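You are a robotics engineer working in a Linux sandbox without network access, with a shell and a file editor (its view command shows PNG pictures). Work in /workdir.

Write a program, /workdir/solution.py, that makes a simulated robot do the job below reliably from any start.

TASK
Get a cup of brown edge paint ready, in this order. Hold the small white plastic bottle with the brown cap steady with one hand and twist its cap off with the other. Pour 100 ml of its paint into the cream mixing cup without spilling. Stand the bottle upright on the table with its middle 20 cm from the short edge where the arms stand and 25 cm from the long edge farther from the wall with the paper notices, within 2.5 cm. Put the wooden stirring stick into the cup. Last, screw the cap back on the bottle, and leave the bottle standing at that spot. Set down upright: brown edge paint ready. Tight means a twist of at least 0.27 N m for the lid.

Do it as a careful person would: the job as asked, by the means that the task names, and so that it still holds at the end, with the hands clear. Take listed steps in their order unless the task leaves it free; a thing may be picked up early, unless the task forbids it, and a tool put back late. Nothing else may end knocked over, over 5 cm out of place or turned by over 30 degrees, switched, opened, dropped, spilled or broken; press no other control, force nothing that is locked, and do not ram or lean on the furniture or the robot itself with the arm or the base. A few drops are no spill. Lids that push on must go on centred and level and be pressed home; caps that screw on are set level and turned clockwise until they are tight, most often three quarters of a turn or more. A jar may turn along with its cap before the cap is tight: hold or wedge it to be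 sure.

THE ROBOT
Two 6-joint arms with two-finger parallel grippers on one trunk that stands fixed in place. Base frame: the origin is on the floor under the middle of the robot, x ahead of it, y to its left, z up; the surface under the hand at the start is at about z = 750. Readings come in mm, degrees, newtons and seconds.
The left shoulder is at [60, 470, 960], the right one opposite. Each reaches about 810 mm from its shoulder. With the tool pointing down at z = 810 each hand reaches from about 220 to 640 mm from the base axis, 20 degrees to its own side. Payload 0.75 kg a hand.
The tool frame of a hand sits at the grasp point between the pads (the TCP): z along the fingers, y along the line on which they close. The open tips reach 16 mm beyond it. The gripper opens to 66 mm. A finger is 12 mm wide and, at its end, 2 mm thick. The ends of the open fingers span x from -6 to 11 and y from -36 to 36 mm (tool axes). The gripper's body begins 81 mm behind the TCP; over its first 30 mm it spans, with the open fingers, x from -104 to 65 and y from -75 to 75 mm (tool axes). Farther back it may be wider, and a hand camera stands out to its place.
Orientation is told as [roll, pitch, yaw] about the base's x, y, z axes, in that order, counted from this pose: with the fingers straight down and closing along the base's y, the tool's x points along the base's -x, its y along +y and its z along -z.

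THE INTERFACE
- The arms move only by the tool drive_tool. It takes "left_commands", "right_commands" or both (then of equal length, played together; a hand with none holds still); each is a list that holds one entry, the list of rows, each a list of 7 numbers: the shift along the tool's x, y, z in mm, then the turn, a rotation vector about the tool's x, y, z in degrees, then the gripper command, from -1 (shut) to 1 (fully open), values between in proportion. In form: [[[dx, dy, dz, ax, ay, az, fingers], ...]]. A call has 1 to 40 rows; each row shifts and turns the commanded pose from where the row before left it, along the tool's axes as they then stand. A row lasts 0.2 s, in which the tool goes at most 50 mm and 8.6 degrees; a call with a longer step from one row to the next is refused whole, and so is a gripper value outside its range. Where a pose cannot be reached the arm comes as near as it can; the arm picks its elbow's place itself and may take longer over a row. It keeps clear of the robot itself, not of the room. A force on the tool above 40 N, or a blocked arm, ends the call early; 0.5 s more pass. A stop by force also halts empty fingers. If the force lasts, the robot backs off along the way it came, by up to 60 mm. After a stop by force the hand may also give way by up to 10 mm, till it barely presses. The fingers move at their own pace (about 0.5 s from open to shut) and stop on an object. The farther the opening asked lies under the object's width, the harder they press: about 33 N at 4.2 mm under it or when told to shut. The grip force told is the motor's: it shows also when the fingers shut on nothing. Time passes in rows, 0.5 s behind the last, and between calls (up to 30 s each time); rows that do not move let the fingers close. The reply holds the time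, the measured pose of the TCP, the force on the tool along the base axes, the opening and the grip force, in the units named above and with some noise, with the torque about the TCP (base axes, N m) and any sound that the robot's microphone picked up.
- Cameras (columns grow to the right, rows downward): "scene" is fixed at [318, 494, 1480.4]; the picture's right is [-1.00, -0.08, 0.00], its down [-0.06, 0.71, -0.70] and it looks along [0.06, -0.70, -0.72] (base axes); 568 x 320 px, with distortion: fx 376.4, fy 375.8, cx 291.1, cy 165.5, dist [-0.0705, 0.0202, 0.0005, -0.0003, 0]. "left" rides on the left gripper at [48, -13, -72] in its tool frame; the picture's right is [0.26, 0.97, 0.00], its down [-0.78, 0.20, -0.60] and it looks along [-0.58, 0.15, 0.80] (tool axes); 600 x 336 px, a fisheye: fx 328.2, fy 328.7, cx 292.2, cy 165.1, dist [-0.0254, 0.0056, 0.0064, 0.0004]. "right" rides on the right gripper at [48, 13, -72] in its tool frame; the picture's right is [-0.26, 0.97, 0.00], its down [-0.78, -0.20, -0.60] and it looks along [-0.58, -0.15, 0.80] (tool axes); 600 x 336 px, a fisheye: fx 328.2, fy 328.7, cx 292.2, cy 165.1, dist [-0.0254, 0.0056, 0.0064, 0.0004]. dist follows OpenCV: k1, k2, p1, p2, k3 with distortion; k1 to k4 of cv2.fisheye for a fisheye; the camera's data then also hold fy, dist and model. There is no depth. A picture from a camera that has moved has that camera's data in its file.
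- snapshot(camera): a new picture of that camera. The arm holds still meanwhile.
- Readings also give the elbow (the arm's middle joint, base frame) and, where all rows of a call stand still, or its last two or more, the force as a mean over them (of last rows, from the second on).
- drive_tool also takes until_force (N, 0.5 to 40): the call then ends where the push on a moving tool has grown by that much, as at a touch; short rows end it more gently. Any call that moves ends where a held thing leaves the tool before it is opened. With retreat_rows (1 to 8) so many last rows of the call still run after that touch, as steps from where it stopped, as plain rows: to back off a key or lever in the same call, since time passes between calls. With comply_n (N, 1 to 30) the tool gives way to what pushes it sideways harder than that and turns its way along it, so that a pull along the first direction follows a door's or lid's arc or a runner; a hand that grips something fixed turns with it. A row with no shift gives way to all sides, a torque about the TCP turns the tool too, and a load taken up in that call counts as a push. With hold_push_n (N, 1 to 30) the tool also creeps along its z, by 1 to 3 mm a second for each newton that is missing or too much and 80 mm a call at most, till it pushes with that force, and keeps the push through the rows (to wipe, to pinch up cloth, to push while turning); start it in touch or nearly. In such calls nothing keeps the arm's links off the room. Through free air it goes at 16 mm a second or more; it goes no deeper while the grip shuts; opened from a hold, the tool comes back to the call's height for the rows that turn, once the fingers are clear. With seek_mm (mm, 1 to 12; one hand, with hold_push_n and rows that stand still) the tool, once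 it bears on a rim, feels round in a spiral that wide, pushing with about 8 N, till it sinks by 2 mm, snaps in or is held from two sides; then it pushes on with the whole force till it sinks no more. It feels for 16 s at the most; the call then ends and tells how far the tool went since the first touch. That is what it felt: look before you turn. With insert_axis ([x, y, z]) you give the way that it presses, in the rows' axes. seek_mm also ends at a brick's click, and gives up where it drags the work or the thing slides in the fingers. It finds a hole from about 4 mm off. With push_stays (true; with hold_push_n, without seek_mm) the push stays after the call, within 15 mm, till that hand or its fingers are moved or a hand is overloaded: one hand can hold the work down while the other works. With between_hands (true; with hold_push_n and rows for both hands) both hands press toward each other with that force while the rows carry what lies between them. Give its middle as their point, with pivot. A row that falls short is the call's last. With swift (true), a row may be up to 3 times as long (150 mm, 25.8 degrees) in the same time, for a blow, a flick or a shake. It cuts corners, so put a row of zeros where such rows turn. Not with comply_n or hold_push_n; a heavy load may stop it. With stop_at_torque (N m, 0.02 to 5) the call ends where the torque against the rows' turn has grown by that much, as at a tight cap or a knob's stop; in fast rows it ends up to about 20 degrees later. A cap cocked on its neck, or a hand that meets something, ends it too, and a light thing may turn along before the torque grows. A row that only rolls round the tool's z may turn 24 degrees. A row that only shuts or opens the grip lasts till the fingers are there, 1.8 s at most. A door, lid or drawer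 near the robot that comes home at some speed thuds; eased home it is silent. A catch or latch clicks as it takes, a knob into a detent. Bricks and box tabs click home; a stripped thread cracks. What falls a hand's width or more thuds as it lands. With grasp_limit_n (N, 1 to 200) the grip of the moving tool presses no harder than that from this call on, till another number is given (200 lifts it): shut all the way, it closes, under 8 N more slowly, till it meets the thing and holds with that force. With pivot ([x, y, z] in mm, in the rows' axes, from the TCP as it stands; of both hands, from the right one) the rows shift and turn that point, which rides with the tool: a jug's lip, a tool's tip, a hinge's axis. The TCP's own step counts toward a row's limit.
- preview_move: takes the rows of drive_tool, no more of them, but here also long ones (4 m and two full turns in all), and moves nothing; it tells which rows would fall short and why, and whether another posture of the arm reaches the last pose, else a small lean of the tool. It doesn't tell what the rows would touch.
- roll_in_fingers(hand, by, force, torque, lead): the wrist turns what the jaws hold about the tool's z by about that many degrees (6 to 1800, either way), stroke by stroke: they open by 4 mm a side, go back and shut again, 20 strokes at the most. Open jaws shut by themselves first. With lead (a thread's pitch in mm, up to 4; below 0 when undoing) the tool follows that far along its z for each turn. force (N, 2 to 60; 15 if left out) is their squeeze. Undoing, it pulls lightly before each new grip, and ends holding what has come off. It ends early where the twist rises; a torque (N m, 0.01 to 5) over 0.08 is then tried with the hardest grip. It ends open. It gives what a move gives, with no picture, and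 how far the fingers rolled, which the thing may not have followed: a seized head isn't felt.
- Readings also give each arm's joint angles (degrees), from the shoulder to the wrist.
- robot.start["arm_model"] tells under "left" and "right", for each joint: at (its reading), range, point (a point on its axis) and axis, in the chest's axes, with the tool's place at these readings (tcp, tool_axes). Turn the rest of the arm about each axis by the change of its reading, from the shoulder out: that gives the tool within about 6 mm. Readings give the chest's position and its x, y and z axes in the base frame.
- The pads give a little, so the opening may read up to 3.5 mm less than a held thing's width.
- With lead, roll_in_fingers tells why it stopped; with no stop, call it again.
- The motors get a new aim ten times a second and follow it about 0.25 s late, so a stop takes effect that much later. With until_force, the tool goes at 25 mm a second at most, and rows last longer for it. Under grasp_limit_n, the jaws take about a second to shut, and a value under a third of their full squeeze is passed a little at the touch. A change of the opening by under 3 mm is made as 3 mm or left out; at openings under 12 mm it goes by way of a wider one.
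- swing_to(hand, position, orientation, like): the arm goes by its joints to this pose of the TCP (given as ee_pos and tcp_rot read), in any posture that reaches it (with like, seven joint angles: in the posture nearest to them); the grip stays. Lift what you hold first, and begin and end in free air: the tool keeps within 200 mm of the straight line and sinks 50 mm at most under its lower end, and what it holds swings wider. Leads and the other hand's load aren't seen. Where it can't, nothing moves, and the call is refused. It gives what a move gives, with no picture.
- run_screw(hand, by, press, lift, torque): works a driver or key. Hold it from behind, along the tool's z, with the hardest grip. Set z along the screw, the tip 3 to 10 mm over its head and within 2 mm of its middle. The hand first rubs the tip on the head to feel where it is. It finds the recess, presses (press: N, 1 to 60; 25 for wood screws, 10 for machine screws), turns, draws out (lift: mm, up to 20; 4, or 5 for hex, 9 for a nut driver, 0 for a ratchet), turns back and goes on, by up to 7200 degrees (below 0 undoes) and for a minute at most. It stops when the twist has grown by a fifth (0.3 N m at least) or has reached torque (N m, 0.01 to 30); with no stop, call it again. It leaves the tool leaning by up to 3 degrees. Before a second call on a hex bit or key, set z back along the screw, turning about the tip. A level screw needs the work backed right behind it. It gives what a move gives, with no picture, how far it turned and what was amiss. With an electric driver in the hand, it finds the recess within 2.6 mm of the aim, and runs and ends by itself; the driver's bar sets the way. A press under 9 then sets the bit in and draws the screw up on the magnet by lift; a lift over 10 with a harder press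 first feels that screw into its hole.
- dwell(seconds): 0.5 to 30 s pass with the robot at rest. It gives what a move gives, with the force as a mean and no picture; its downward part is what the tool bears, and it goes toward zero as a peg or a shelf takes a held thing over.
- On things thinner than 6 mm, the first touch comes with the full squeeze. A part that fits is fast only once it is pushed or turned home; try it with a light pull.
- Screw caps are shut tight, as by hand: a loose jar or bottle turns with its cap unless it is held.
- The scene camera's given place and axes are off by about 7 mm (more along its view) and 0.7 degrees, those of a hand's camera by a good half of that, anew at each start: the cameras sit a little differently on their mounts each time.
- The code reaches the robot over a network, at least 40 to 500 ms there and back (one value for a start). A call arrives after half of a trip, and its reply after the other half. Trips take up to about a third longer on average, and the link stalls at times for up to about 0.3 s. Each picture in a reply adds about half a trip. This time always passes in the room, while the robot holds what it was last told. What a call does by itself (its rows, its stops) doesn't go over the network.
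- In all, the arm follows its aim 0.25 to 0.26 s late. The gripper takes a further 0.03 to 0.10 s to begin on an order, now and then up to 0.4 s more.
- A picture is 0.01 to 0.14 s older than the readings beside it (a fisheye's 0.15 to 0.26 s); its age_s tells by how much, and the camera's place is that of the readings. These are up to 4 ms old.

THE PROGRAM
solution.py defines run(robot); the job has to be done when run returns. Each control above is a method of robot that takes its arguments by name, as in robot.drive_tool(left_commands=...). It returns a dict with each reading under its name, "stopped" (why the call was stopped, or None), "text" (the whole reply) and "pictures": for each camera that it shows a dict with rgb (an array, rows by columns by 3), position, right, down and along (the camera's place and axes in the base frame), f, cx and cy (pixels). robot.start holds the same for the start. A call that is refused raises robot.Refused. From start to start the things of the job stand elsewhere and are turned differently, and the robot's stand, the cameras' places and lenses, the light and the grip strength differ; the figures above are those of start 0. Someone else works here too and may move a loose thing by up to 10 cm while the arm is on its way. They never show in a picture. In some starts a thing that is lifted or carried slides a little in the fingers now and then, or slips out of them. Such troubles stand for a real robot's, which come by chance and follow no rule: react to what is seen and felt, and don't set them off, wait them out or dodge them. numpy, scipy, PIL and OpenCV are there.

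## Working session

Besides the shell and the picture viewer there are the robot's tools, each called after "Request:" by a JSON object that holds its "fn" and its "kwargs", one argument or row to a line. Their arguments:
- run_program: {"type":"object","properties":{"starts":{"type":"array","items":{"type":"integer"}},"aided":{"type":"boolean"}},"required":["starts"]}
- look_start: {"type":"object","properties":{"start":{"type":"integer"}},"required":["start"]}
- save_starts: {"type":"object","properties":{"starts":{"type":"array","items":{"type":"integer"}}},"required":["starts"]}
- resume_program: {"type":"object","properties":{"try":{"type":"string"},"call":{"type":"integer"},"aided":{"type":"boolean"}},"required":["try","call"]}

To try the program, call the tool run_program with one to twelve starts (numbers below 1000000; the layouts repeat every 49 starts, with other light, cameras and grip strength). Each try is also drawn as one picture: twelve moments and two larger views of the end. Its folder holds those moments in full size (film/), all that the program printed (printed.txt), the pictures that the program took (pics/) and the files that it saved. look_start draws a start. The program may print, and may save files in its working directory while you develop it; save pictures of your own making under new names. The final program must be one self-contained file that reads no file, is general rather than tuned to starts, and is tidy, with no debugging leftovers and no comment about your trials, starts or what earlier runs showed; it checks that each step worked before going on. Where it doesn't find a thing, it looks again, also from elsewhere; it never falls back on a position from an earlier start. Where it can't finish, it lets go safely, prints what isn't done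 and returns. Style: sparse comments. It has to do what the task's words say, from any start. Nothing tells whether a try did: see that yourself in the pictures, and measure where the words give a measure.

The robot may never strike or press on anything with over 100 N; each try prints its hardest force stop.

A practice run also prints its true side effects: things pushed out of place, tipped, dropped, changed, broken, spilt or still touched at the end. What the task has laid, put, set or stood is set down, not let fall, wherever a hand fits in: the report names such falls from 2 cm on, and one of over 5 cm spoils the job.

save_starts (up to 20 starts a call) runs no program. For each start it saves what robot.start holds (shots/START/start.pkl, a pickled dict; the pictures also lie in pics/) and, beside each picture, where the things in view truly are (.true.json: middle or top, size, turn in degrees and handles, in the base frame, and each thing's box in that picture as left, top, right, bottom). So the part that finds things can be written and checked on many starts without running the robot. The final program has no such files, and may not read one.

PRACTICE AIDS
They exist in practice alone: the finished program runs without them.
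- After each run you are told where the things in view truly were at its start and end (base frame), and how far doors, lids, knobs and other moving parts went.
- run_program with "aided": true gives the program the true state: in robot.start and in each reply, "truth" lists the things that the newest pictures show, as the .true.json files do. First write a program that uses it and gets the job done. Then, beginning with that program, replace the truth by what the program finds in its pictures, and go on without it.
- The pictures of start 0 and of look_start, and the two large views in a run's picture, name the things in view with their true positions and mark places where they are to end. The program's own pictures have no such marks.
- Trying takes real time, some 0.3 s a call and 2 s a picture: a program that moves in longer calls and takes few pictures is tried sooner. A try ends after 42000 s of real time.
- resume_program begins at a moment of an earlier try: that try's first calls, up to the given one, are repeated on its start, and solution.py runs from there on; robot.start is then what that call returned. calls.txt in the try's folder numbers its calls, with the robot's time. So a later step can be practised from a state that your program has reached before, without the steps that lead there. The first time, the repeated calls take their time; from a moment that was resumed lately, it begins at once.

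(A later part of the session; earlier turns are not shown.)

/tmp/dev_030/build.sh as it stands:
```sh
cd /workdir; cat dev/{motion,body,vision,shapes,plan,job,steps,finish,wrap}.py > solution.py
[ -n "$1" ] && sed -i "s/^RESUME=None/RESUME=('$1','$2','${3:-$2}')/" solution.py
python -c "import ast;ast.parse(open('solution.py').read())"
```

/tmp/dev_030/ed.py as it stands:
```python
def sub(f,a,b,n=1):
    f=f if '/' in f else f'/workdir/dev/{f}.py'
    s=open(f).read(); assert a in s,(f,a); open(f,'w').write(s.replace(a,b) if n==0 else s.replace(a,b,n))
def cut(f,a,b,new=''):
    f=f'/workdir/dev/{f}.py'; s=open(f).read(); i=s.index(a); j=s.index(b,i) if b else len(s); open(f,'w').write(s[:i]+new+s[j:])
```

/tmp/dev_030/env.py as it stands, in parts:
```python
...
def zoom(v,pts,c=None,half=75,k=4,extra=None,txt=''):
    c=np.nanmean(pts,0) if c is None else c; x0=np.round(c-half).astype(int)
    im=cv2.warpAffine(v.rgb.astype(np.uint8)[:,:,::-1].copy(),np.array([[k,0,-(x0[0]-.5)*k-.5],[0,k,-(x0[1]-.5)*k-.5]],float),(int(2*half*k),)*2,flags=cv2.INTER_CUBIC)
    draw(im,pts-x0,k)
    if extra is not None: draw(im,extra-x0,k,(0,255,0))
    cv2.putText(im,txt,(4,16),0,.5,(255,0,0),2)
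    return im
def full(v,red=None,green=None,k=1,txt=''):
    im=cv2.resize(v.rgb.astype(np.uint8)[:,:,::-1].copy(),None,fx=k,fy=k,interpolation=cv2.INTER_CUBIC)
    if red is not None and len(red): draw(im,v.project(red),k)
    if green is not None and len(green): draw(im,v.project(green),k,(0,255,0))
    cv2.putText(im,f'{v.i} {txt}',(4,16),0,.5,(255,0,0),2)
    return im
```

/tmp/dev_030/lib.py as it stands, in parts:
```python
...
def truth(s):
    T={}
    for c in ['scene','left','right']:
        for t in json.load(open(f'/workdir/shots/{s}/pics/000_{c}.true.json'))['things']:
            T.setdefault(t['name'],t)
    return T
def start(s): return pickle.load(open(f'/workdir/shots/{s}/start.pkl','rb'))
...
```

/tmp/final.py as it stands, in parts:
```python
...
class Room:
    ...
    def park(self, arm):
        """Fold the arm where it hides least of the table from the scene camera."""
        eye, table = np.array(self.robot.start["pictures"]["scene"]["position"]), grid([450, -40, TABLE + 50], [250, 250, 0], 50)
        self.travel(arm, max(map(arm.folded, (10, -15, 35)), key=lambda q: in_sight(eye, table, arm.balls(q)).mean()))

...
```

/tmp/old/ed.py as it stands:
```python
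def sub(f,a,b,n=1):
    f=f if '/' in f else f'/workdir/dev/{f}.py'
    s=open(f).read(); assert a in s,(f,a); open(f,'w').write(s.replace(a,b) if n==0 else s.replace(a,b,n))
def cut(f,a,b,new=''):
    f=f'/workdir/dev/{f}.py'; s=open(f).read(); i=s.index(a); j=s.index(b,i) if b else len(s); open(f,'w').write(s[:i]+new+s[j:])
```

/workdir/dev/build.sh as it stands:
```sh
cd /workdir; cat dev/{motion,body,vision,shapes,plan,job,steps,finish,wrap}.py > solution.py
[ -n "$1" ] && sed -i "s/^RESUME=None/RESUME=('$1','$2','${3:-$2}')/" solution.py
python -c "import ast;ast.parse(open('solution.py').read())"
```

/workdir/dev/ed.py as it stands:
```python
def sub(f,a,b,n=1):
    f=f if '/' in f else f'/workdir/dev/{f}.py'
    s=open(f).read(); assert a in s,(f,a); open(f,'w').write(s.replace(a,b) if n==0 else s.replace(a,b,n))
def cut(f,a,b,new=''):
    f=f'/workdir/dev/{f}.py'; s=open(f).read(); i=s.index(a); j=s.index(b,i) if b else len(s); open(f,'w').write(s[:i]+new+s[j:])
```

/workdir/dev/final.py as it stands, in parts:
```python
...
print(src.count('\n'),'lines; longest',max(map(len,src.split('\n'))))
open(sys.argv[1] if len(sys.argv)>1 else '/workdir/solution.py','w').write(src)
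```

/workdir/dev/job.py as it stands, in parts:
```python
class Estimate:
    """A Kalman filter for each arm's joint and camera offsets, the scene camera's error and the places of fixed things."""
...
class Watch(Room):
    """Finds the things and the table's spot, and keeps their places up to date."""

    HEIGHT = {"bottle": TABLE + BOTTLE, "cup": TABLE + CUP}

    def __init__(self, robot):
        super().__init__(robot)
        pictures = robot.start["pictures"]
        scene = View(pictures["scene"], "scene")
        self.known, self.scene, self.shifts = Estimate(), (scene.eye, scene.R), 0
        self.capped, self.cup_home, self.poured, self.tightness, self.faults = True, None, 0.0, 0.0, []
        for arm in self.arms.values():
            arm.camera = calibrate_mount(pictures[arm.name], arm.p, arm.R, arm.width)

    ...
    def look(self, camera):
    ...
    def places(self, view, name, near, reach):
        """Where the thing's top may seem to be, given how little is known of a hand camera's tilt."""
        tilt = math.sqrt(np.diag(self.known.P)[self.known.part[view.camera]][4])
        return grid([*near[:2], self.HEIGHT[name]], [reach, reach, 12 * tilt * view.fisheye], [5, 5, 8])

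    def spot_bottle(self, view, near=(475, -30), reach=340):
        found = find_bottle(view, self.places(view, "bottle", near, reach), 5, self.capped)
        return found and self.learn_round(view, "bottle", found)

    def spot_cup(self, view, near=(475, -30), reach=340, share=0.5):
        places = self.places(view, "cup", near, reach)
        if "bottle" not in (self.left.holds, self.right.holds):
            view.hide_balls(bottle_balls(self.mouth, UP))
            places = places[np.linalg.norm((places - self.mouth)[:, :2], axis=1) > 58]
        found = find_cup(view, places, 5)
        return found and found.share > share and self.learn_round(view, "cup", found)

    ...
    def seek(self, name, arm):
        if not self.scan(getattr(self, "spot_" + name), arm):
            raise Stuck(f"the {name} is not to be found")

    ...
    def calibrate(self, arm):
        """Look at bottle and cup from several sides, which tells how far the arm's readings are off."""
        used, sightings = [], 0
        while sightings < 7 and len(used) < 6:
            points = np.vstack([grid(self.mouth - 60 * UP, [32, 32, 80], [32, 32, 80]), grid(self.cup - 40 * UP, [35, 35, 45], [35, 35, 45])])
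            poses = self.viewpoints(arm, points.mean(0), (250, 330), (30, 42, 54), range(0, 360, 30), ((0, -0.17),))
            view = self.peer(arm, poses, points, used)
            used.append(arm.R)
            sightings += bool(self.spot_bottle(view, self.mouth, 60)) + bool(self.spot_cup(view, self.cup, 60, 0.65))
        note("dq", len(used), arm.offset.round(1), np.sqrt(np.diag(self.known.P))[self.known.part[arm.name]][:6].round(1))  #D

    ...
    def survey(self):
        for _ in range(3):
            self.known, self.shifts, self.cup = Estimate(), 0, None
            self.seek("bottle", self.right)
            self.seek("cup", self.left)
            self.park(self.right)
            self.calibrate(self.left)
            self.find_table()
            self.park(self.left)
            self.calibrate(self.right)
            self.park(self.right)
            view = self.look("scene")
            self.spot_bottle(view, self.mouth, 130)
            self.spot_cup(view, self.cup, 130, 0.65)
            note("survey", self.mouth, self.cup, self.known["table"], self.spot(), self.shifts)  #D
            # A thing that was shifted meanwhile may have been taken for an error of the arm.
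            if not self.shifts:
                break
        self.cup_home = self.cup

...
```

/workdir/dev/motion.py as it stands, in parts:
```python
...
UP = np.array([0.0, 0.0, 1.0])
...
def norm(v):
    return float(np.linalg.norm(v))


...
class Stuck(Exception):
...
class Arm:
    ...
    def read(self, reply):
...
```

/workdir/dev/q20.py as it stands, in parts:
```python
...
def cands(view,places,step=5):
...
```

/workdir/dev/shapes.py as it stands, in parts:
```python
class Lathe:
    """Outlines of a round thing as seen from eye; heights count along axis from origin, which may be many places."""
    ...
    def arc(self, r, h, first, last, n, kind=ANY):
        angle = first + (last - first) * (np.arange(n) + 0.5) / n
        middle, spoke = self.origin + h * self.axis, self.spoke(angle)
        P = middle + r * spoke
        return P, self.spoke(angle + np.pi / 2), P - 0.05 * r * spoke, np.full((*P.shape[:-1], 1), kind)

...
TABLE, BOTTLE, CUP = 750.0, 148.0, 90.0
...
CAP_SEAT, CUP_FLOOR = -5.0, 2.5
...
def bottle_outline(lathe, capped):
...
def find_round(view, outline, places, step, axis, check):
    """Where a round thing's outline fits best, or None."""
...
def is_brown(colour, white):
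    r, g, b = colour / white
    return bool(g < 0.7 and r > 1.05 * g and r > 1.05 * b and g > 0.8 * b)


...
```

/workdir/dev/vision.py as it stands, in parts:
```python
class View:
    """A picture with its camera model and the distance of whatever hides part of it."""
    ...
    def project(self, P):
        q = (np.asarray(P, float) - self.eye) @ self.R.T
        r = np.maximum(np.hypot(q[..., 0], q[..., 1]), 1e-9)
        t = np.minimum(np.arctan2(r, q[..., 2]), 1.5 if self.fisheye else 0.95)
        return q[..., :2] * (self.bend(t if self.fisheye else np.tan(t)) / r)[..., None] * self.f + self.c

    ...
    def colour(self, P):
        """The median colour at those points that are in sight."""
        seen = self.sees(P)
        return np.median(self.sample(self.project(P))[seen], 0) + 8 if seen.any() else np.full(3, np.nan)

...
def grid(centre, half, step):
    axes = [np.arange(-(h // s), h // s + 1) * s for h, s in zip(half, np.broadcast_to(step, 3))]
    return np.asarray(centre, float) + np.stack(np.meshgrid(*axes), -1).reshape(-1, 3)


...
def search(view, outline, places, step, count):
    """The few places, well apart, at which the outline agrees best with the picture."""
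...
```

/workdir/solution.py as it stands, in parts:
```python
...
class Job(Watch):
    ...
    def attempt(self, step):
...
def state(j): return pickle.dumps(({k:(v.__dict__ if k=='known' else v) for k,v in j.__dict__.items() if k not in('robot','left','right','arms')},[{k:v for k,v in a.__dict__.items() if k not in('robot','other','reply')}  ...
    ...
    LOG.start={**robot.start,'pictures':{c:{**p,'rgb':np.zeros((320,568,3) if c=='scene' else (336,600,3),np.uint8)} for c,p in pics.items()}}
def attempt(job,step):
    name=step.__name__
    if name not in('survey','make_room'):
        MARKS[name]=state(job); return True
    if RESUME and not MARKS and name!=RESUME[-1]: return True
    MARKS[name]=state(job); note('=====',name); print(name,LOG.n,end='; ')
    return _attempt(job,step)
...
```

```bash
cd /workdir && python - <<'EOF'
import pickle,numpy as np,sys
sys.path.insert(0,'dev')
from lib import truth
np.set_printoptions(precision=3,suppress=True,linewidth=200)
R=sum((pickle.load(open(f'/tmp/q20_{i}.pkl','rb')) for i in(0,1)),[])
tr=[];fa=[]
for name,T,cs in R:
    good=[c for c in cs if np.linalg.norm(c[0]-T)<35]
    c=max(good,key=lambda c:c[1]); tr.append((np.nanmax([k[0]-max(k[1:]) for k in c[2]]),c[1],name,c[2]))
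    for c in cs:
        if c[0][0]>780 and c[1]>.5 and c[2][0][1]<.35: fa.append((np.nanmax([k[0]-max(k[1:]) for k in c[2]]),c[1],name,c[2]))
for t in sorted(tr,key=lambda t:t[0])[:12]: print(np.array(t[:2]),t[2],*t[3])
print(len(fa))
for t in sorted(fa,key=lambda t:-t[0])[:12]: print(np.array(t[:2]),t[2],*t[3])
for nm in('brown paint bottle','mixing cup','stirring stick'):
    P=np.array([truth(n)[nm]['centre'][:2] for n in range(49)])
    print(nm,P.min(0),P.max(0),np.linalg.norm(P-[60,470],axis=1).max(),np.linalg.norm(P-[60,-470],axis=1).max())
EOF
sed -n 1,400p dev/body.py | head -80
```

```text
[0.033 0.978] s26 [0.359 0.307 0.33 ] [0.648 0.597 0.615]
[0.048 0.978] 035_start19603 [0.411 0.363 0.39 ] [0.682 0.615 0.634]
[0.058 0.956] s27 [0.301 0.231 0.253] [0.571 0.48  0.513]
[0.059 0.967] s75 [0.353 0.307 0.321] [0.712 0.65  0.652]
[0.061 0.902] s68 [0.35  0.296 0.312] [0.617 0.545 0.556]
[0.067 1.   ] s1 [0.469 0.425 0.43 ] [0.735 0.667 0.663]
[0.07  0.967] s46 [0.429 0.389 0.401] [0.71  0.64  0.637]
[0.07  0.944] s9 [0.349 0.287 0.284] [0.705 0.631 0.635]
[0.071 0.967] 034_start9818 [0.449 0.401 0.407] [0.734 0.663 0.649]
[0.072 0.911] s83 [0.333 0.265 0.257] [0.69  0.617 0.608]
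[0.073 0.989] s39 [0.46  0.411 0.421] [0.709 0.632 0.637]
[0.075 0.877] s4 [0.308 0.232 0.233] [0.527 0.442 0.461]
20
[0.036 0.608] s30 [0.204 0.168 0.162] [nan nan nan]
[0.018 0.733] s99 [0.184 0.167 0.167] [0.328 0.322 0.315]
[0.017 0.756] s99 [0.184 0.167 0.167] [0.329 0.322 0.314]
[0.012 0.911] s51 [0.188 0.176 0.162] [0.287 0.284 0.262]
[0.012 0.8  ] s0 [0.194 0.183 0.177] [0.327 0.327 0.312]
[0.012 0.8  ] s0 [0.194 0.183 0.177] [0.327 0.327 0.312]
[0.012 0.678] s81 [0.18  0.168 0.165] [0.341 0.334 0.332]
[0.01  0.744] 038_start19632 [0.172 0.162 0.162] [0.323 0.323 0.308]
[0.01  0.778] 038_start19632 [0.172 0.162 0.161] [0.325 0.323 0.309]
[0.009 0.689] s81 [0.18  0.171 0.166] [0.346 0.333 0.337]
[0.007 0.911] s55 [0.175 0.162 0.168] [0.24  0.239 0.251]
[0.005 0.922] s2 [0.16  0.156 0.156] [0.259 0.261 0.251]
brown paint bottle [ 298. -265.] [565.  11.] 790.5099619865647 693.0815247862259
mixing cup [ 381. -109.] [637. 190.] 765.940598218948 876.6578580039079
stirring stick [ 238. -152.] [442. 165.] 686.2827405668891 733.4262062402734


BODY_BALLS = 25


def hand_balls(width, side):
    """Balls (x, y, z, radius) that cover a gripper, in its tool frame."""
    finger = [(3, 2, 11, 5.5), (3, 4.5, 1, 8.5), *[(3 + s * x, y, z, r) for s in (1, -1) for x, y, z, r in
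                                                    ((5, 8, -12, 9), (10, 12, -26, 11), (16, 17, -44, 14), (14, 19, -62, 14))]]
    body = [*[(0, y, -87, 23) for y in (-58, -32, 0, 32, 58)], (0, 0, -105, 35), (-85, 0, -108, 33), (-50, 0, -112, 20),
            (54, -13 * side, -80, 16), (0, 0, -145, 32), (0, 0, -190, 32)]
    return np.array(body + [(x, s * (width / 2 + y), z, r) for s in (1, -1) for x, y, z, r in finger], float)


def placed(balls, p, R):
    return np.c_[balls[:, :3] @ R.T + p, balls[:, 3]]


def chain(a, b, radii):
    return np.c_[np.linspace(a, b, len(radii)), radii]


def bottle_balls(mouth, axis):
    depths, radii = np.array([[7, 22, 50, 68, 88, 108, 128], [17, 19, 29, 30, 30, 30, 31]])
    return np.c_[mouth - np.outer(depths, axis), radii]


def post_gap(balls, top, radius):
    out, above = np.linalg.norm(balls[:, :2] - top[:2], axis=1) - radius, balls[:, 2] - top[2]
    return (np.hypot(np.maximum(out, 0), np.maximum(above, 0)) + np.minimum(np.maximum(out, above), 0) - balls[:, 3]).min()


def ball_gap(a, b):
    return (np.linalg.norm(a[:, None, :3] - b[:, :3], axis=-1) - a[:, 3:] - b[:, 3]).min()


def in_sight(eye, P, balls):
    rays, centres = P - eye, balls[:, :3] - eye
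    share = np.clip(rays @ centres.T / (rays * rays).sum(1)[:, None], 0, 1)
    return (np.linalg.norm(share[..., None] * rays[:, None] - centres, axis=-1) > balls[:, 3]).all(1)
```

Request:
{"fn": "save_starts", "kwargs": {
  "starts": [100,101,102,103,104,105,106,107,108,109,110,111,112,113,114,115,116,117,118,119]
}}

```text
shots/100: start.pkl, pics/000_scene.true.json, pics/000_right.true.json, pics/000_left.true.json
shots/101: start.pkl, pics/000_scene.true.json, pics/000_right.true.json, pics/000_left.true.json
shots/102: start.pkl, pics/000_scene.true.json, pics/000_right.true.json, pics/000_left.true.json
shots/103: start.pkl, pics/000_scene.true.json, pics/000_right.true.json, pics/000_left.true.json
shots/104: start.pkl, pics/000_scene.true.json, pics/000_right.true.json, pics/000_left.true.json
shots/105: start.pkl, pics/000_scene.true.json, pics/000_right.true.json, pics/000_left.true.json
shots/106: start.pkl, pics/000_scene.true.json, pics/000_right.true.json, pics/000_left.true.json
shots/107: start.pkl, pics/000_scene.true.json, pics/000_right.true.json, pics/000_left.true.json
shots/108: start.pkl, pics/000_scene.true.json, pics/000_right.true.json, pics/000_left.true.json
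shots/109: start.pkl, pics/000_scene.true.json, pics/000_right.true.json, pics/000_left.true.json
shots/110: start.pkl, pics/000_scene.true.json, pics/000_right.true.json, pics/000_left.true.json
shots/111: start.pkl, pics/000_scene.true.json, pics/000_right.true.json, pics/000_left.true.json
shots/112: start.pkl, pics/000_scene.true.json, pics/000_right.true.json, pics/000_left.true.json
shots/113: start.pkl, pics/000_scene.true.json, pics/000_right.true.json, pics/000_left.true.json
shots/114: start.pkl, pics/000_scene.true.json, pics/000_right.true.json, pics/000_left.true.json
shots/115: start.pkl, pics/000_scene.true.json, pics/000_right.true.json, pics/000_left.true.json
shots/116: start.pkl, pics/000_scene.true.json, pics/000_right.true.json, pics/000_left.true.json
shots/117: start.pkl, pics/000_scene.true.json, pics/000_right.true.json, pics/000_left.true.json
shots/118: start.pkl, pics/000_scene.true.json, pics/000_right.true.json, pics/000_left.true.json
shots/119: start.pkl, pics/000_scene.true.json, pics/000_right.true.json, pics/000_left.true.json
```

```bash
cd /workdir && export OMP_NUM_THREADS=1 && cat > dev/q21.py <<'EOF'
exec(open('/workdir/dev/q20.py').read().split("if __name__")[0])
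ims=[]
for d in('038_start19632','039_start19632'):
  for i in('000','001','002'):
    p=json.load(open(f'/workdir/runs/{d}/pics/{i}_scene.json')); p['rgb']=cv2.imread(f'/workdir/runs/{d}/pics/{i}_scene.png')[:,:,::-1]
    v=View(p,'scene'); print(d,i)
    cs=cands(v,grid([475,-30,898],[340,340,0],[5,5,8]))
    for c in cs: print('  ',c[0],round(c[1],2),*c[2],any(is_brown(k,1) for k in c[2]))
    v.i=0
    if i=='001':
        c=[c for c in cs if c[0][0]<500]
        for k in c[:2]: ims.append(zoom(v,v.project(bottle_outline(Lathe(np.r_[k[0],898],UP,v.eye),True)[0]),half=50,k=5))
cv2.imwrite('/workdir/view/a.png',np.hstack(ims))
EOF
python dev/q21.py
```

```text
038_start19632 000
   [ 806.63 -361.88] 0.74 [0.17 0.16 0.16] [0.32 0.32 0.31] True
   [345.04 -68.14] 0.77 [0.3  0.21 0.17] [0.47 0.35 0.29] True
   [ 806.53 -361.85] 0.78 [0.17 0.16 0.16] [0.32 0.32 0.31] True
   [345.03 -68.31] 0.77 [0.3  0.21 0.17] [0.47 0.34 0.29] True
   [ 741.76 -331.29] 0.46 [1.05 0.87 0.73] [1.13 0.95 0.78] False
038_start19632 001
   [ 804.84 -362.17] 0.79 [0.18 0.16 0.16] [0.33 0.32 0.31] True
   [345.07 -68.24] 0.8 [0.3  0.2  0.16] [0.48 0.35 0.31] True
   [ 804.95 -362.09] 0.81 [0.18 0.16 0.16] [0.33 0.32 0.31] True
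   [345.12 -68.2 ] 0.79 [0.3  0.2  0.16] [0.48 0.35 0.3 ] True
   [ 745.26 -338.35] 0.51 [1.08 0.91 0.72] [1.19 1.02 0.84] False
038_start19632 002
   [ 806.1  -361.79] 0.77 [0.18 0.17 0.17] [0.33 0.33 0.32] False
   [345.   -68.23] 0.82 [0.3  0.2  0.17] [0.48 0.35 0.3 ] True
   [ 806.18 -361.76] 0.79 [0.18 0.17 0.17] [0.33 0.33 0.32] False
   [344.95 -68.32] 0.8 [0.3  0.2  0.17] [0.48 0.35 0.3 ] True
   [ 743.51 -341.93] 0.58 [1.08 0.9  0.79] [1.17 0.99 0.84] False
039_start19632 000
   [ 806.63 -361.88] 0.74 [0.17 0.16 0.16] [0.32 0.32 0.31] True
   [345.04 -68.14] 0.77 [0.3  0.21 0.17] [0.47 0.35 0.29] True
   [ 806.53 -361.85] 0.78 [0.17 0.16 0.16] [0.32 0.32 0.31] True
   [345.03 -68.31] 0.77 [0.3  0.21 0.17] [0.47 0.34 0.29] True
   [ 741.76 -331.29] 0.46 [1.05 0.87 0.73] [1.13 0.95 0.78] False
039_start19632 001
   [ 804.84 -362.17] 0.79 [0.18 0.16 0.16] [0.33 0.32 0.31] True
   [345.07 -68.24] 0.8 [0.3  0.2  0.16] [0.48 0.35 0.31] True
   [ 804.95 -362.09] 0.81 [0.18 0.16 0.16] [0.33 0.32 0.31] True
   [345.12 -68.2 ] 0.79 [0.3  0.2  0.16] [0.48 0.35 0.3 ] True
   [ 745.26 -338.35] 0.51 [1.08 0.91 0.72] [1.19 1.02 0.84] False
039_start19632 002
   [ 806.1  -361.79] 0.77 [0.18 0.17 0.17] [0.33 0.33 0.32] False
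   [345.   -68.23] 0.82 [0.3  0.2  0.17] [0.48 0.35 0.3 ] True
   [ 806.18 -361.76] 0.79 [0.18 0.17 0.17] [0.33 0.33 0.32] False
   [344.95 -68.32] 0.8 [0.3  0.2  0.17] [0.48 0.35 0.3 ] True
   [ 743.55 -341.86] 0.58 [1.08 0.9  0.79] [1.17 0.99 0.84] False
```

View /workdir/view/a.png

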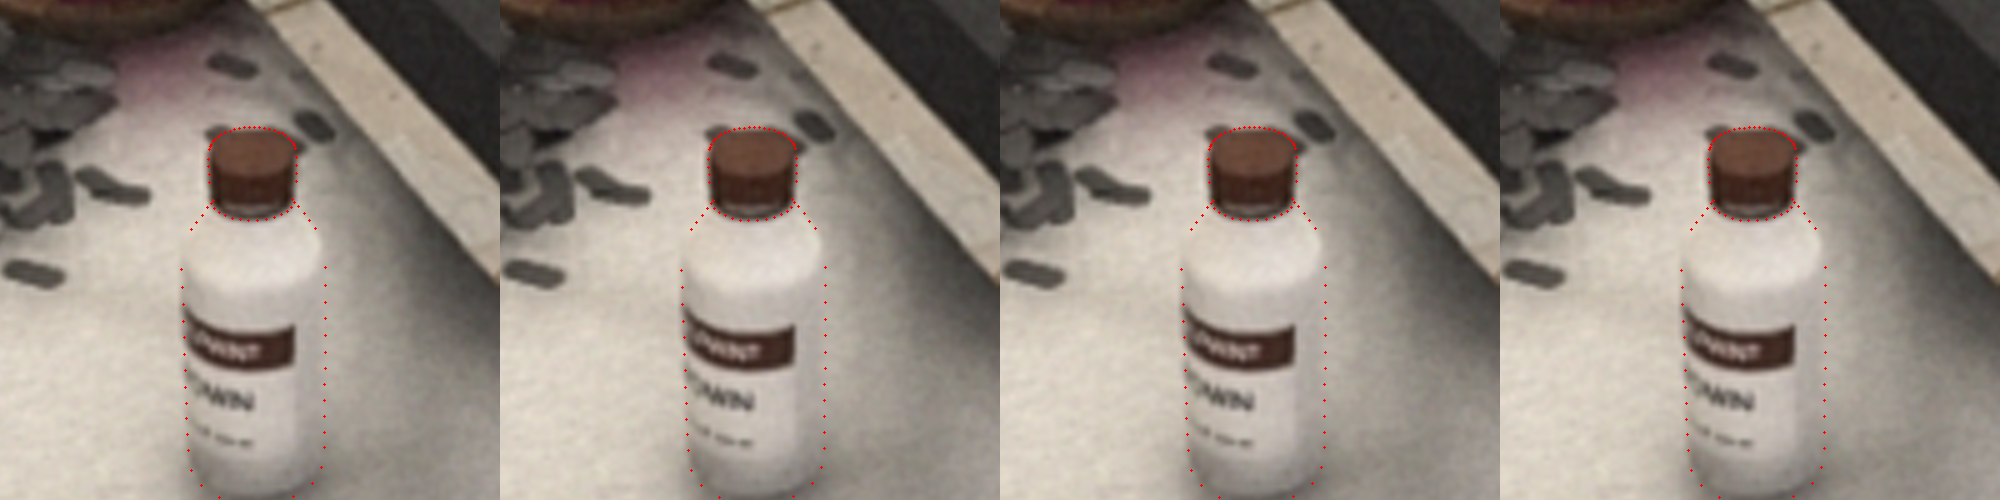

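```bash
cd /workdir && python - <<'EOF'
import glob,re,collections
for f in sorted(glob.glob('runs/0[23]*/notes.txt')):
    s=open(f).read()
    if '===== survey' not in s: continue
    s=s.split('===== make_room')[0].split('===== uncap')[0]
    c=collections.Counter(re.findall(r'learn (left|right) (bottle|cup)',s))
    print(f.split('/')[1],[c[a,b] for a in('left','right') for b in('bottle','cup')],s.count(' survey '),end=' | ')
EOF
```

```text
020_start13 [0, 0, 0, 0] 0 | 020_start17 [0, 0, 0, 0] 0 | 020_start3 [0, 0, 0, 0] 0 | 020_start7 [0, 0, 0, 0] 0 | 022_start13 [4, 4, 5, 5] 1 | 023_start13 [7, 4, 4, 4] 1 | 023_start17 [8, 8, 8, 8] 2 | 023_start7 [7, 4, 4, 4] 1 | 024_start1 [7, 4, 4, 4] 1 | 024_start17 [7, 4, 4, 4] 1 | 024_start2 [7, 4, 4, 4] 1 | 024_start20 [4, 4, 4, 4] 1 | 024_start21 [6, 4, 9, 4] 1 | 024_start29 [7, 4, 4, 4] 1 | 024_start38 [7, 4, 4, 4] 1 | 024_start40 [7, 4, 4, 4] 1 | 024_start46 [7, 4, 4, 4] 1 | 024_start7 [7, 4, 4, 4] 1 | 030_start10036 [4, 4, 4, 4] 1 | 030_start1041 [4, 4, 4, 4] 1 | 030_start2042 [9, 12, 9, 12] 3 | 030_start3058 [4, 4, 4, 4] 1 | 030_start4007 [4, 4, 4, 4] 1 | 030_start5019 [4, 10, 6, 9] 2 | 030_start6073 [4, 4, 4, 4] 1 | 030_start7011 [4, 4, 4, 4] 1 | 030_start8029 [4, 4, 4, 4] 1 | 030_start9056 [4, 4, 4, 4] 1 | 032_start4909 [4, 4, 4, 4] 1 | 032_start4912 [4, 4, 4, 4] 1 | 032_start4915 [4, 4, 4, 4] 1 | 032_start4925 [4, 4, 4, 4] 1 | 032_start4928 [4, 4, 4, 4] 1 | 032_start4933 [4, 4, 4, 4] 1 | 032_start4936 [4, 4, 4, 4] 1 | 032_start4944 [3, 5, 4, 4] 1 | 034_start9805 [4, 4, 4, 4] 1 | 034_start9806 [4, 4, 4, 4] 1 | 034_start9808 [4, 4, 4, 4] 1 | 034_start9809 [4, 4, 4, 4] 1 | 034_start9810 [4, 4, 4, 4] 1 | 034_start9811 [4, 4, 3, 4] 1 | 034_start9814 [4, 4, 4, 4] 1 | 034_start9816 [4, 4, 4, 4] 1 | 034_start9818 [4, 4, 4,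 4] 1 | 034_start9822 [4, 4, 4, 4] 1 | 036_start19601 [4, 4, 4, 4] 1 | 036_start19626 [3, 4, 4, 4] 1 | 036_start19627 [4, 4, 4, 4] 1 | 036_start19629 [4, 4, 4, 4] 1 | 039_start19632 [0, 3, 0, 5] 1 | 
```

Request:
{"fn": "save_starts", "kwargs": {
  "starts": [120,121,122,123,124,125,126,127,128,129,130,131,132,133,134,135,136,137,138,139]
}}

```text
shots/120: start.pkl, pics/000_scene.true.json, pics/000_right.true.json, pics/000_left.true.json
shots/121: start.pkl, pics/000_scene.true.json, pics/000_right.true.json, pics/000_left.true.json
shots/122: start.pkl, pics/000_scene.true.json, pics/000_right.true.json, pics/000_left.true.json
shots/123: start.pkl, pics/000_scene.true.json, pics/000_right.true.json, pics/000_left.true.json
shots/124: start.pkl, pics/000_scene.true.json, pics/000_right.true.json, pics/000_left.true.json
shots/125: start.pkl, pics/000_scene.true.json, pics/000_right.true.json, pics/000_left.true.json
shots/126: start.pkl, pics/000_scene.true.json, pics/000_right.true.json, pics/000_left.true.json
shots/127: start.pkl, pics/000_scene.true.json, pics/000_right.true.json, pics/000_left.true.json
shots/128: start.pkl, pics/000_scene.true.json, pics/000_right.true.json, pics/000_left.true.json
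shots/129: start.pkl, pics/000_scene.true.json, pics/000_right.true.json, pics/000_left.true.json
shots/130: start.pkl, pics/000_scene.true.json, pics/000_right.true.json, pics/000_left.true.json
shots/131: start.pkl, pics/000_scene.true.json, pics/000_right.true.json, pics/000_left.true.json
shots/132: start.pkl, pics/000_scene.true.json, pics/000_right.true.json, pics/000_left.true.json
shots/133: start.pkl, pics/000_scene.true.json, pics/000_right.true.json, pics/000_left.true.json
shots/134: start.pkl, pics/000_scene.true.json, pics/000_right.true.json, pics/000_left.true.json
shots/135: start.pkl, pics/000_scene.true.json, pics/000_right.true.json, pics/000_left.true.json
shots/136: start.pkl, pics/000_scene.true.json, pics/000_right.true.json, pics/000_left.true.json
shots/137: start.pkl, pics/000_scene.true.json, pics/000_right.true.json, pics/000_left.true.json
shots/138: start.pkl, pics/000_scene.true.json, pics/000_right.true.json, pics/000_left.true.json
shots/139: start.pkl, pics/000_scene.true.json, pics/000_right.true.json, pics/000_left.true.json
```

Request:
{"fn": "save_starts", "kwargs": {
  "starts": [140,141,142,143,144,145,146,147,148,149,150,151,152,153,154,155,156,157,158,159]
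}}

```text
shots/140: start.pkl, pics/000_scene.true.json, pics/000_right.true.json, pics/000_left.true.json
shots/141: start.pkl, pics/000_scene.true.json, pics/000_right.true.json, pics/000_left.true.json
shots/142: start.pkl, pics/000_scene.true.json, pics/000_right.true.json, pics/000_left.true.json
shots/143: start.pkl, pics/000_scene.true.json, pics/000_right.true.json, pics/000_left.true.json
shots/144: start.pkl, pics/000_scene.true.json, pics/000_right.true.json, pics/000_left.true.json
shots/145: start.pkl, pics/000_scene.true.json, pics/000_right.true.json, pics/000_left.true.json
shots/146: start.pkl, pics/000_scene.true.json, pics/000_right.true.json, pics/000_left.true.json
shots/147: start.pkl, pics/000_scene.true.json, pics/000_right.true.json, pics/000_left.true.json
shots/148: start.pkl, pics/000_scene.true.json, pics/000_right.true.json, pics/000_left.true.json
shots/149: start.pkl, pics/000_scene.true.json, pics/000_right.true.json, pics/000_left.true.json
shots/150: start.pkl, pics/000_scene.true.json, pics/000_right.true.json, pics/000_left.true.json
shots/151: start.pkl, pics/000_scene.true.json, pics/000_right.true.json, pics/000_left.true.json
shots/152: start.pkl, pics/000_scene.true.json, pics/000_right.true.json, pics/000_left.true.json
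shots/153: start.pkl, pics/000_scene.true.json, pics/000_right.true.json, pics/000_left.true.json
shots/154: start.pkl, pics/000_scene.true.json, pics/000_right.true.json, pics/000_left.true.json
shots/155: start.pkl, pics/000_scene.true.json, pics/000_right.true.json, pics/000_left.true.json
shots/156: start.pkl, pics/000_scene.true.json, pics/000_right.true.json, pics/000_left.true.json
shots/157: start.pkl, pics/000_scene.true.json, pics/000_right.true.json, pics/000_left.true.json
shots/158: start.pkl, pics/000_scene.true.json, pics/000_right.true.json, pics/000_left.true.json
shots/159: start.pkl, pics/000_scene.true.json, pics/000_right.true.json, pics/000_left.true.json
```

Request:
{"fn": "save_starts", "kwargs": {
  "starts": [160,161,162,163,164,165,166,167,168,169,170,171,172,173,174,175,176,177,178,179]
}}

```text
shots/160: start.pkl, pics/000_scene.true.json, pics/000_right.true.json, pics/000_left.true.json
shots/161: start.pkl, pics/000_scene.true.json, pics/000_right.true.json, pics/000_left.true.json
shots/162: start.pkl, pics/000_scene.true.json, pics/000_right.true.json, pics/000_left.true.json
shots/163: start.pkl, pics/000_scene.true.json, pics/000_right.true.json, pics/000_left.true.json
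shots/164: start.pkl, pics/000_scene.true.json, pics/000_right.true.json, pics/000_left.true.json
shots/165: start.pkl, pics/000_scene.true.json, pics/000_right.true.json, pics/000_left.true.json
shots/166: start.pkl, pics/000_scene.true.json, pics/000_right.true.json, pics/000_left.true.json
shots/167: start.pkl, pics/000_scene.true.json, pics/000_right.true.json, pics/000_left.true.json
shots/168: start.pkl, pics/000_scene.true.json, pics/000_right.true.json, pics/000_left.true.json
shots/169: start.pkl, pics/000_scene.true.json, pics/000_right.true.json, pics/000_left.true.json
shots/170: start.pkl, pics/000_scene.true.json, pics/000_right.true.json, pics/000_left.true.json
shots/171: start.pkl, pics/000_scene.true.json, pics/000_right.true.json, pics/000_left.true.json
shots/172: start.pkl, pics/000_scene.true.json, pics/000_right.true.json, pics/000_left.true.json
shots/173: start.pkl, pics/000_scene.true.json, pics/000_right.true.json, pics/000_left.true.json
shots/174: start.pkl, pics/000_scene.true.json, pics/000_right.true.json, pics/000_left.true.json
shots/175: start.pkl, pics/000_scene.true.json, pics/000_right.true.json, pics/000_left.true.json
shots/176: start.pkl, pics/000_scene.true.json, pics/000_right.true.json, pics/000_left.true.json
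shots/177: start.pkl, pics/000_scene.true.json, pics/000_right.true.json, pics/000_left.true.json
shots/178: start.pkl, pics/000_scene.true.json, pics/000_right.true.json, pics/000_left.true.json
shots/179: start.pkl, pics/000_scene.true.json, pics/000_right.true.json, pics/000_left.true.json
```

Request:
{"fn": "save_starts", "kwargs": {
  "starts": [180,181,182,183,184,185,186,187,188,189,190,191,192,193,194,195,196,197,198,199]
}}

```text
shots/180: start.pkl, pics/000_scene.true.json, pics/000_right.true.json, pics/000_left.true.json
shots/181: start.pkl, pics/000_scene.true.json, pics/000_right.true.json, pics/000_left.true.json
shots/182: start.pkl, pics/000_scene.true.json, pics/000_right.true.json, pics/000_left.true.json
shots/183: start.pkl, pics/000_scene.true.json, pics/000_right.true.json, pics/000_left.true.json
shots/184: start.pkl, pics/000_scene.true.json, pics/000_right.true.json, pics/000_left.true.json
shots/185: start.pkl, pics/000_scene.true.json, pics/000_right.true.json, pics/000_left.true.json
shots/186: start.pkl, pics/000_scene.true.json, pics/000_right.true.json, pics/000_left.true.json
shots/187: start.pkl, pics/000_scene.true.json, pics/000_right.true.json, pics/000_left.true.json
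shots/188: start.pkl, pics/000_scene.true.json, pics/000_right.true.json, pics/000_left.true.json
shots/189: start.pkl, pics/000_scene.true.json, pics/000_right.true.json, pics/000_left.true.json
shots/190: start.pkl, pics/000_scene.true.json, pics/000_right.true.json, pics/000_left.true.json
shots/191: start.pkl, pics/000_scene.true.json, pics/000_right.true.json, pics/000_left.true.json
shots/192: start.pkl, pics/000_scene.true.json, pics/000_right.true.json, pics/000_left.true.json
shots/193: start.pkl, pics/000_scene.true.json, pics/000_right.true.json, pics/000_left.true.json
shots/194: start.pkl, pics/000_scene.true.json, pics/000_right.true.json, pics/000_left.true.json
shots/195: start.pkl, pics/000_scene.true.json, pics/000_right.true.json, pics/000_left.true.json
shots/196: start.pkl, pics/000_scene.true.json, pics/000_right.true.json, pics/000_left.true.json
shots/197: start.pkl, pics/000_scene.true.json, pics/000_right.true.json, pics/000_left.true.json
shots/198: start.pkl, pics/000_scene.true.json, pics/000_right.true.json, pics/000_left.true.json
shots/199: start.pkl, pics/000_scene.true.json, pics/000_right.true.json, pics/000_left.true.json
```

```bash
cd /workdir && python - <<'EOF'
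import sys; sys.path.insert(0,'dev')
from ed import *
sub('shapes',"return bool(g < 0.7 and r > 1.05 * g and r > 1.05 * b and g > 0.8 * b)","return bool(g < 0.7 and r > max(1.05 * g, g + 0.022, 1.05 * b) and g > 0.8 * b)")
sub('job','''    HEIGHT = {"bottle": TABLE + BOTTLE, "cup": TABLE + CUP}
''','''    HEIGHT = {"bottle": TABLE + BOTTLE, "cup": TABLE + CUP}
    WORK_SPAN = 1000.0
''')
sub('job','''self.known, self.scene, self.shifts = Estimate(), (scene.eye, scene.R), 0
''','''self.known, self.scene, self.shifts, self.mistaken = Estimate(), (scene.eye, scene.R), 0, {}
''')
sub('job','''        """Where the thing's top may seem to be, given how little is known of a hand camera's tilt."""
''','''        """Where in the arms' common field the thing's top may seem to be, given how little is known of a hand camera's tilt."""
''')
sub('job','''        return grid([*near[:2], self.HEIGHT[name]], [reach, reach, 12 * tilt * view.fisheye], [5, 5, 8])
''','''        places = grid([*near[:2], self.HEIGHT[name]], [reach, reach, 12 * tilt * view.fisheye], [5, 5, 8])
        away = lambda point: np.linalg.norm((places - point)[:, :2], axis=1)
        good = np.maximum(away(self.left.shoulder), away(self.right.shoulder)) < self.WORK_SPAN
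        return places[good & (away(self.mistaken[name]) > 45) if name in self.mistaken else good]
''')
sub('job','''        used, sightings = [], 0
        while sightings < 7 and len(used) < 6:
''','''        used, sightings = [], {"bottle": 0, "cup": 0}
        while sum(sightings.values()) < 7 and len(used) < 6:
''')
sub('job','''            sightings += bool(self.spot_bottle(view, self.mouth, 60)) + bool(self.spot_cup(view, self.cup, 60, 0.65))
''','''            sightings["bottle"] += bool(self.spot_bottle(view, self.mouth, 60))
            sightings["cup"] += bool(self.spot_cup(view, self.cup, 60, 0.65))
            for name, place in (("bottle", self.mouth), ("cup", self.cup)):
                if len(used) == 3 and not sightings[name]:
                    self.mistaken[name] = place
                    raise Stuck(f"the {name} is not where it seemed to be")
''')
sub('job','''            self.seek("bottle", self.right)
            self.seek("cup", self.left)
            self.park(self.right)
''','''            try:
                self.seek("bottle", self.right)
                self.seek("cup", self.left)
            finally:
                self.mistaken = {}
            self.park(self.right)
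''')
EOF
cat > dev/q22.py <<'EOF'
PARTS=['motion','body','vision','shapes','plan','job']; exec(open('/workdir/dev/env.py').read())
import json,re
class Fake:
    def __init__(s,st): s.start=st
    def snapshot(s,camera): return s.start
def scenes():
    for s in range(200): yield f's{s}',start(s),s%49
    seen=set()
    for d in sorted(glob.glob('/workdir/runs/*start*')):
        n=int(re.search(r'start(\d+)',d).group(1))
        if n<200 or n in seen or not os.path.exists(d+'/pics/001_scene.png'): continue
        seen.add(n); p=json.load(open(d+'/pics/001_scene.json')); p['rgb']=cv2.imread(d+'/pics/001_scene.png')[:,:,::-1]
        st=start(n%49); st['pictures']['scene']=p
        yield os.path.basename(d),st,n%49
cnt=0; sh=[]
for k,(name,st,n) in enumerate(scenes()):
    if k%2!=int(sys.argv[1]): continue
    j=Watch(Fake(st)); T=truth(n); cnt+=1
    b=j.spot_bottle(j.look('scene')); c=b and j.spot_cup(j.look('scene'))
    eb=b and norm(j.mouth[:2]-T['brown paint bottle']['centre'][:2]); ec=c and norm(j.cup[:2]-T['mixing cup']['centre'][:2])
    if not b or not c or eb>35 or ec>35: print(name,'bottle',eb,b and b.share,'cup',ec,c and c.share,flush=True)
    else: sh.append((b.share,c.share,eb,ec))
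print(cnt,'scenes; pct',np.percentile(sh,[0,2,50,100],axis=0))
EOF
export OMP_NUM_THREADS=1; python dev/q22.py 0 > /tmp/a0 2>&1 & python dev/q22.py 1 > /tmp/a1 2>&1; wait; cat /tmp/a0 /tmp/a1
```

```text
s124 bottle 38.024261705529895 0.9666666666666667 cup 29.3179445107018 0.9634146341463414
s190 bottle None None cup None None
126 scenes; pct [[ 0.7   0.57  0.78  0.99]
 [ 0.82  0.69  1.93  1.7 ]
 [ 0.93  0.91  9.87  9.58]
 [ 1.    0.99 33.63 28.34]]
125 scenes; pct [[ 0.8   0.65  0.76  0.52]
 [ 0.82  0.73  1.85  1.95]
 [ 0.93  0.93 11.14 10.42]
 [ 1.    1.   28.83 28.31]]
```

```bash
cd /workdir && export OMP_NUM_THREADS=1 && cat > dev/q21.py <<'EOF'
exec(open('/workdir/dev/q20.py').read().split("if __name__")[0])
ims=[]
for s in map(int,sys.argv[1:]):
    v=View(start(s)['pictures']['scene'],'scene'); print(s,truth(s)['brown paint bottle']['centre'])
    cs=cands(v,grid([475,-30,898],[240,240,0],[5,5,8]))
    for c in cs: print('  ',c[0],round(c[1],2),*c[2],any(is_brown(k,1) for k in c[2]))
    v.i=s; ims.append(full(v,k=1.5))
cv2.imwrite('/workdir/view/a.png',np.hstack(ims))
EOF
python dev/q21.py 190 124
```

```text
190 [424.0, -109.0, 824.0]
   [420.38 -98.18] 1.0 [0.45 0.41 0.45] [0.71 0.65 0.69] False
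   [420.4  -98.18] 1.0 [0.45 0.41 0.45] [0.71 0.65 0.69] False
   [445.58 -85.49] 0.5 [1.19 1.2  1.19] [1.15 1.15 1.15] False
   [542.73 -36.3 ] 0.42 [0.9  0.89 0.88] [0.75 0.74 0.73] False
   [ 373.64 -250.15] 0.53 [0.66 0.66 0.66] [0.82 0.82 0.82] False
124 [336.0, -233.0, 824.0]
   [ 326.01 -270.64] 0.97 [0.34 0.26 0.23] [0.56 0.46 0.44] True
   [271.89 -31.62] 0.5 [0.44 0.41 0.41] [0.44 0.42 0.42] True
   [579.15 -14.01] 0.48 [0.56 0.55 0.55] [0.5  0.5  0.49] False
   [392.23 115.01] 0.53 [0.72 0.7  0.71] [0.72 0.71 0.73] False
   [323.34  85.92] 0.44 [1.06 1.07 1.07] [1.06 1.07 1.08] False
```

View /workdir/view/a.png

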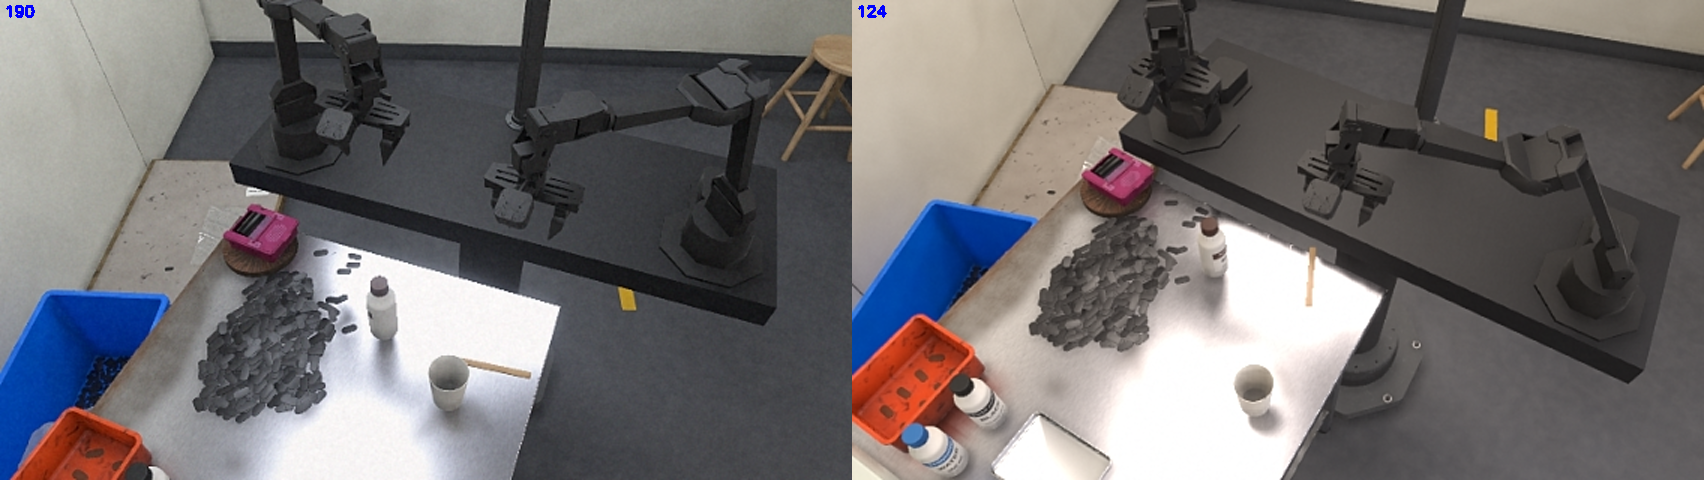

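```bash
cd /workdir && export OMP_NUM_THREADS=1 && python - <<'EOF'
import sys; sys.path.insert(0,'dev')
from ed import *
sub('shapes',"r > max(1.05 * g, g + 0.022, 1.05 * b)","r > max(1.05 * g, g + 0.022, 0.96 * b)")
EOF
cat > dev/q23.py <<'EOF'
PARTS=['motion','body','vision','shapes']; exec(open('/workdir/dev/env.py').read())
import json,re
out=[]
for k,d in enumerate(sorted(glob.glob('/workdir/runs/03[4568]_start*'))):
    if k%2!=int(sys.argv[1]): continue
    n=int(re.search(r'start(\d+)',d).group(1)); T=truth(n%49)['brown paint bottle']['centre'][:2]
    fs=sorted(glob.glob(d+'/pics/*_left.png')+glob.glob(d+'/pics/*_right.png'))[2:22]
    for f in fs:
        p=json.load(open(f[:-3]+'json')); p['rgb']=cv2.imread(f)[:,:,::-1]; v=View(p,'left')
        s=find_round(v,lambda l:bottle_outline(l,True),grid([*T,898],[25,25,16],[5,5,8]),5,UP,lambda l:True)
        if not s or s.share<.7: continue
        l=Lathe(s.place,s.axis,v.eye); w=v.colour(l.arc(23,-35,-1,1,9)[0]); cs=[v.colour(l.arc(r,CAP_SEAT+h,-1,1,9)[0]) for r,h in((16.5,2),(10,8))]
        old=any(c[1]<.7 and c[0]>1.05*c[1] and c[0]>1.05*c[2] and c[1]>.8*c[2] for c in(c/w for c in cs)); new=any(is_brown(c,w) for c in cs)
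        out.append((old,new,np.nanmax([(c/w)[0]-(c/w)[1] for c in cs])))
        if not new or not old: print(f[14:],round(s.share,2),old,new,*[c/w for c in cs],flush=True)
o=np.array(out); print(len(o),o[:,:2].sum(0),np.percentile(o[o[:,1]>0,2],[0,1,5,50]))
EOF
timeout 560 python dev/q23.py 0 > /tmp/a0 2>&1 & timeout 560 python dev/q23.py 1 > /tmp/a1 2>&1; wait; cat /tmp/a0 /tmp/a1
```

```text
034_start9808/pics/032_right.png 0.81 False False [1.05 0.75 0.69] [1.92 1.49 1.35]
035_start19607/pics/033_right.png 0.74 False False [1.27 0.92 0.79] [2.37 1.59 1.27]
201 [199. 199.] [0.03 0.04 0.05 0.11]
034_start9811/pics/037_right.png 0.72 False False [1.62 1.18 1.01] [3.49 2.96 2.62]
035_start19601/pics/016_left.png 0.84 False False [1.69 1.17 0.97] [2.77 1.92 1.57]
035_start19613/pics/098_right.png 0.78 False False [0.83 0.82 0.82] [nan nan nan]
036_start19626/pics/014_left.png 0.71 False False [1.45 1.07 0.98] [2.45 1.79 1.52]
036_start19629/pics/110_right.png 0.72 False True [0.52 0.48 0.5 ] [0.24 0.24 0.27]
038_start19631/pics/017_left.png 0.8 False False [1.44 0.99 0.84] [2.32 1.53 1.21]
/workdir/dev/q23.py:14: RuntimeWarning: All-NaN axis encountered
  out.append((old,new,np.nanmax([(c/w)[0]-(c/w)[1] for c in cs])))
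038_start19637/pics/071_right.png 0.73 False False [nan nan nan] [nan nan nan]
191 [184. 185.] [0.04 0.04 0.06 0.12]
```

```bash
cd /workdir && bash dev/build.sh && python - <<'EOF'
s=open('/workdir/solution.py').read()
s=s.replace("def attempt(job,step):\n    name=step.__name__\n","def attempt(job,step):\n    name=step.__name__\n    if name not in('survey','make_room'):\n        MARKS[name]=state(job); return True\n")
assert "WORK_SPAN = 1000.0" in s and "g + 0.022, 0.96 * b" in s
s=s.replace("WORK_SPAN = 1000.0","WORK_SPAN = 3000.0").replace("g + 0.022, 0.96 * b","g, 1.05 * b")
open('/workdir/solution.py','w').write(s)
EOF
```

```text
(no output)
```

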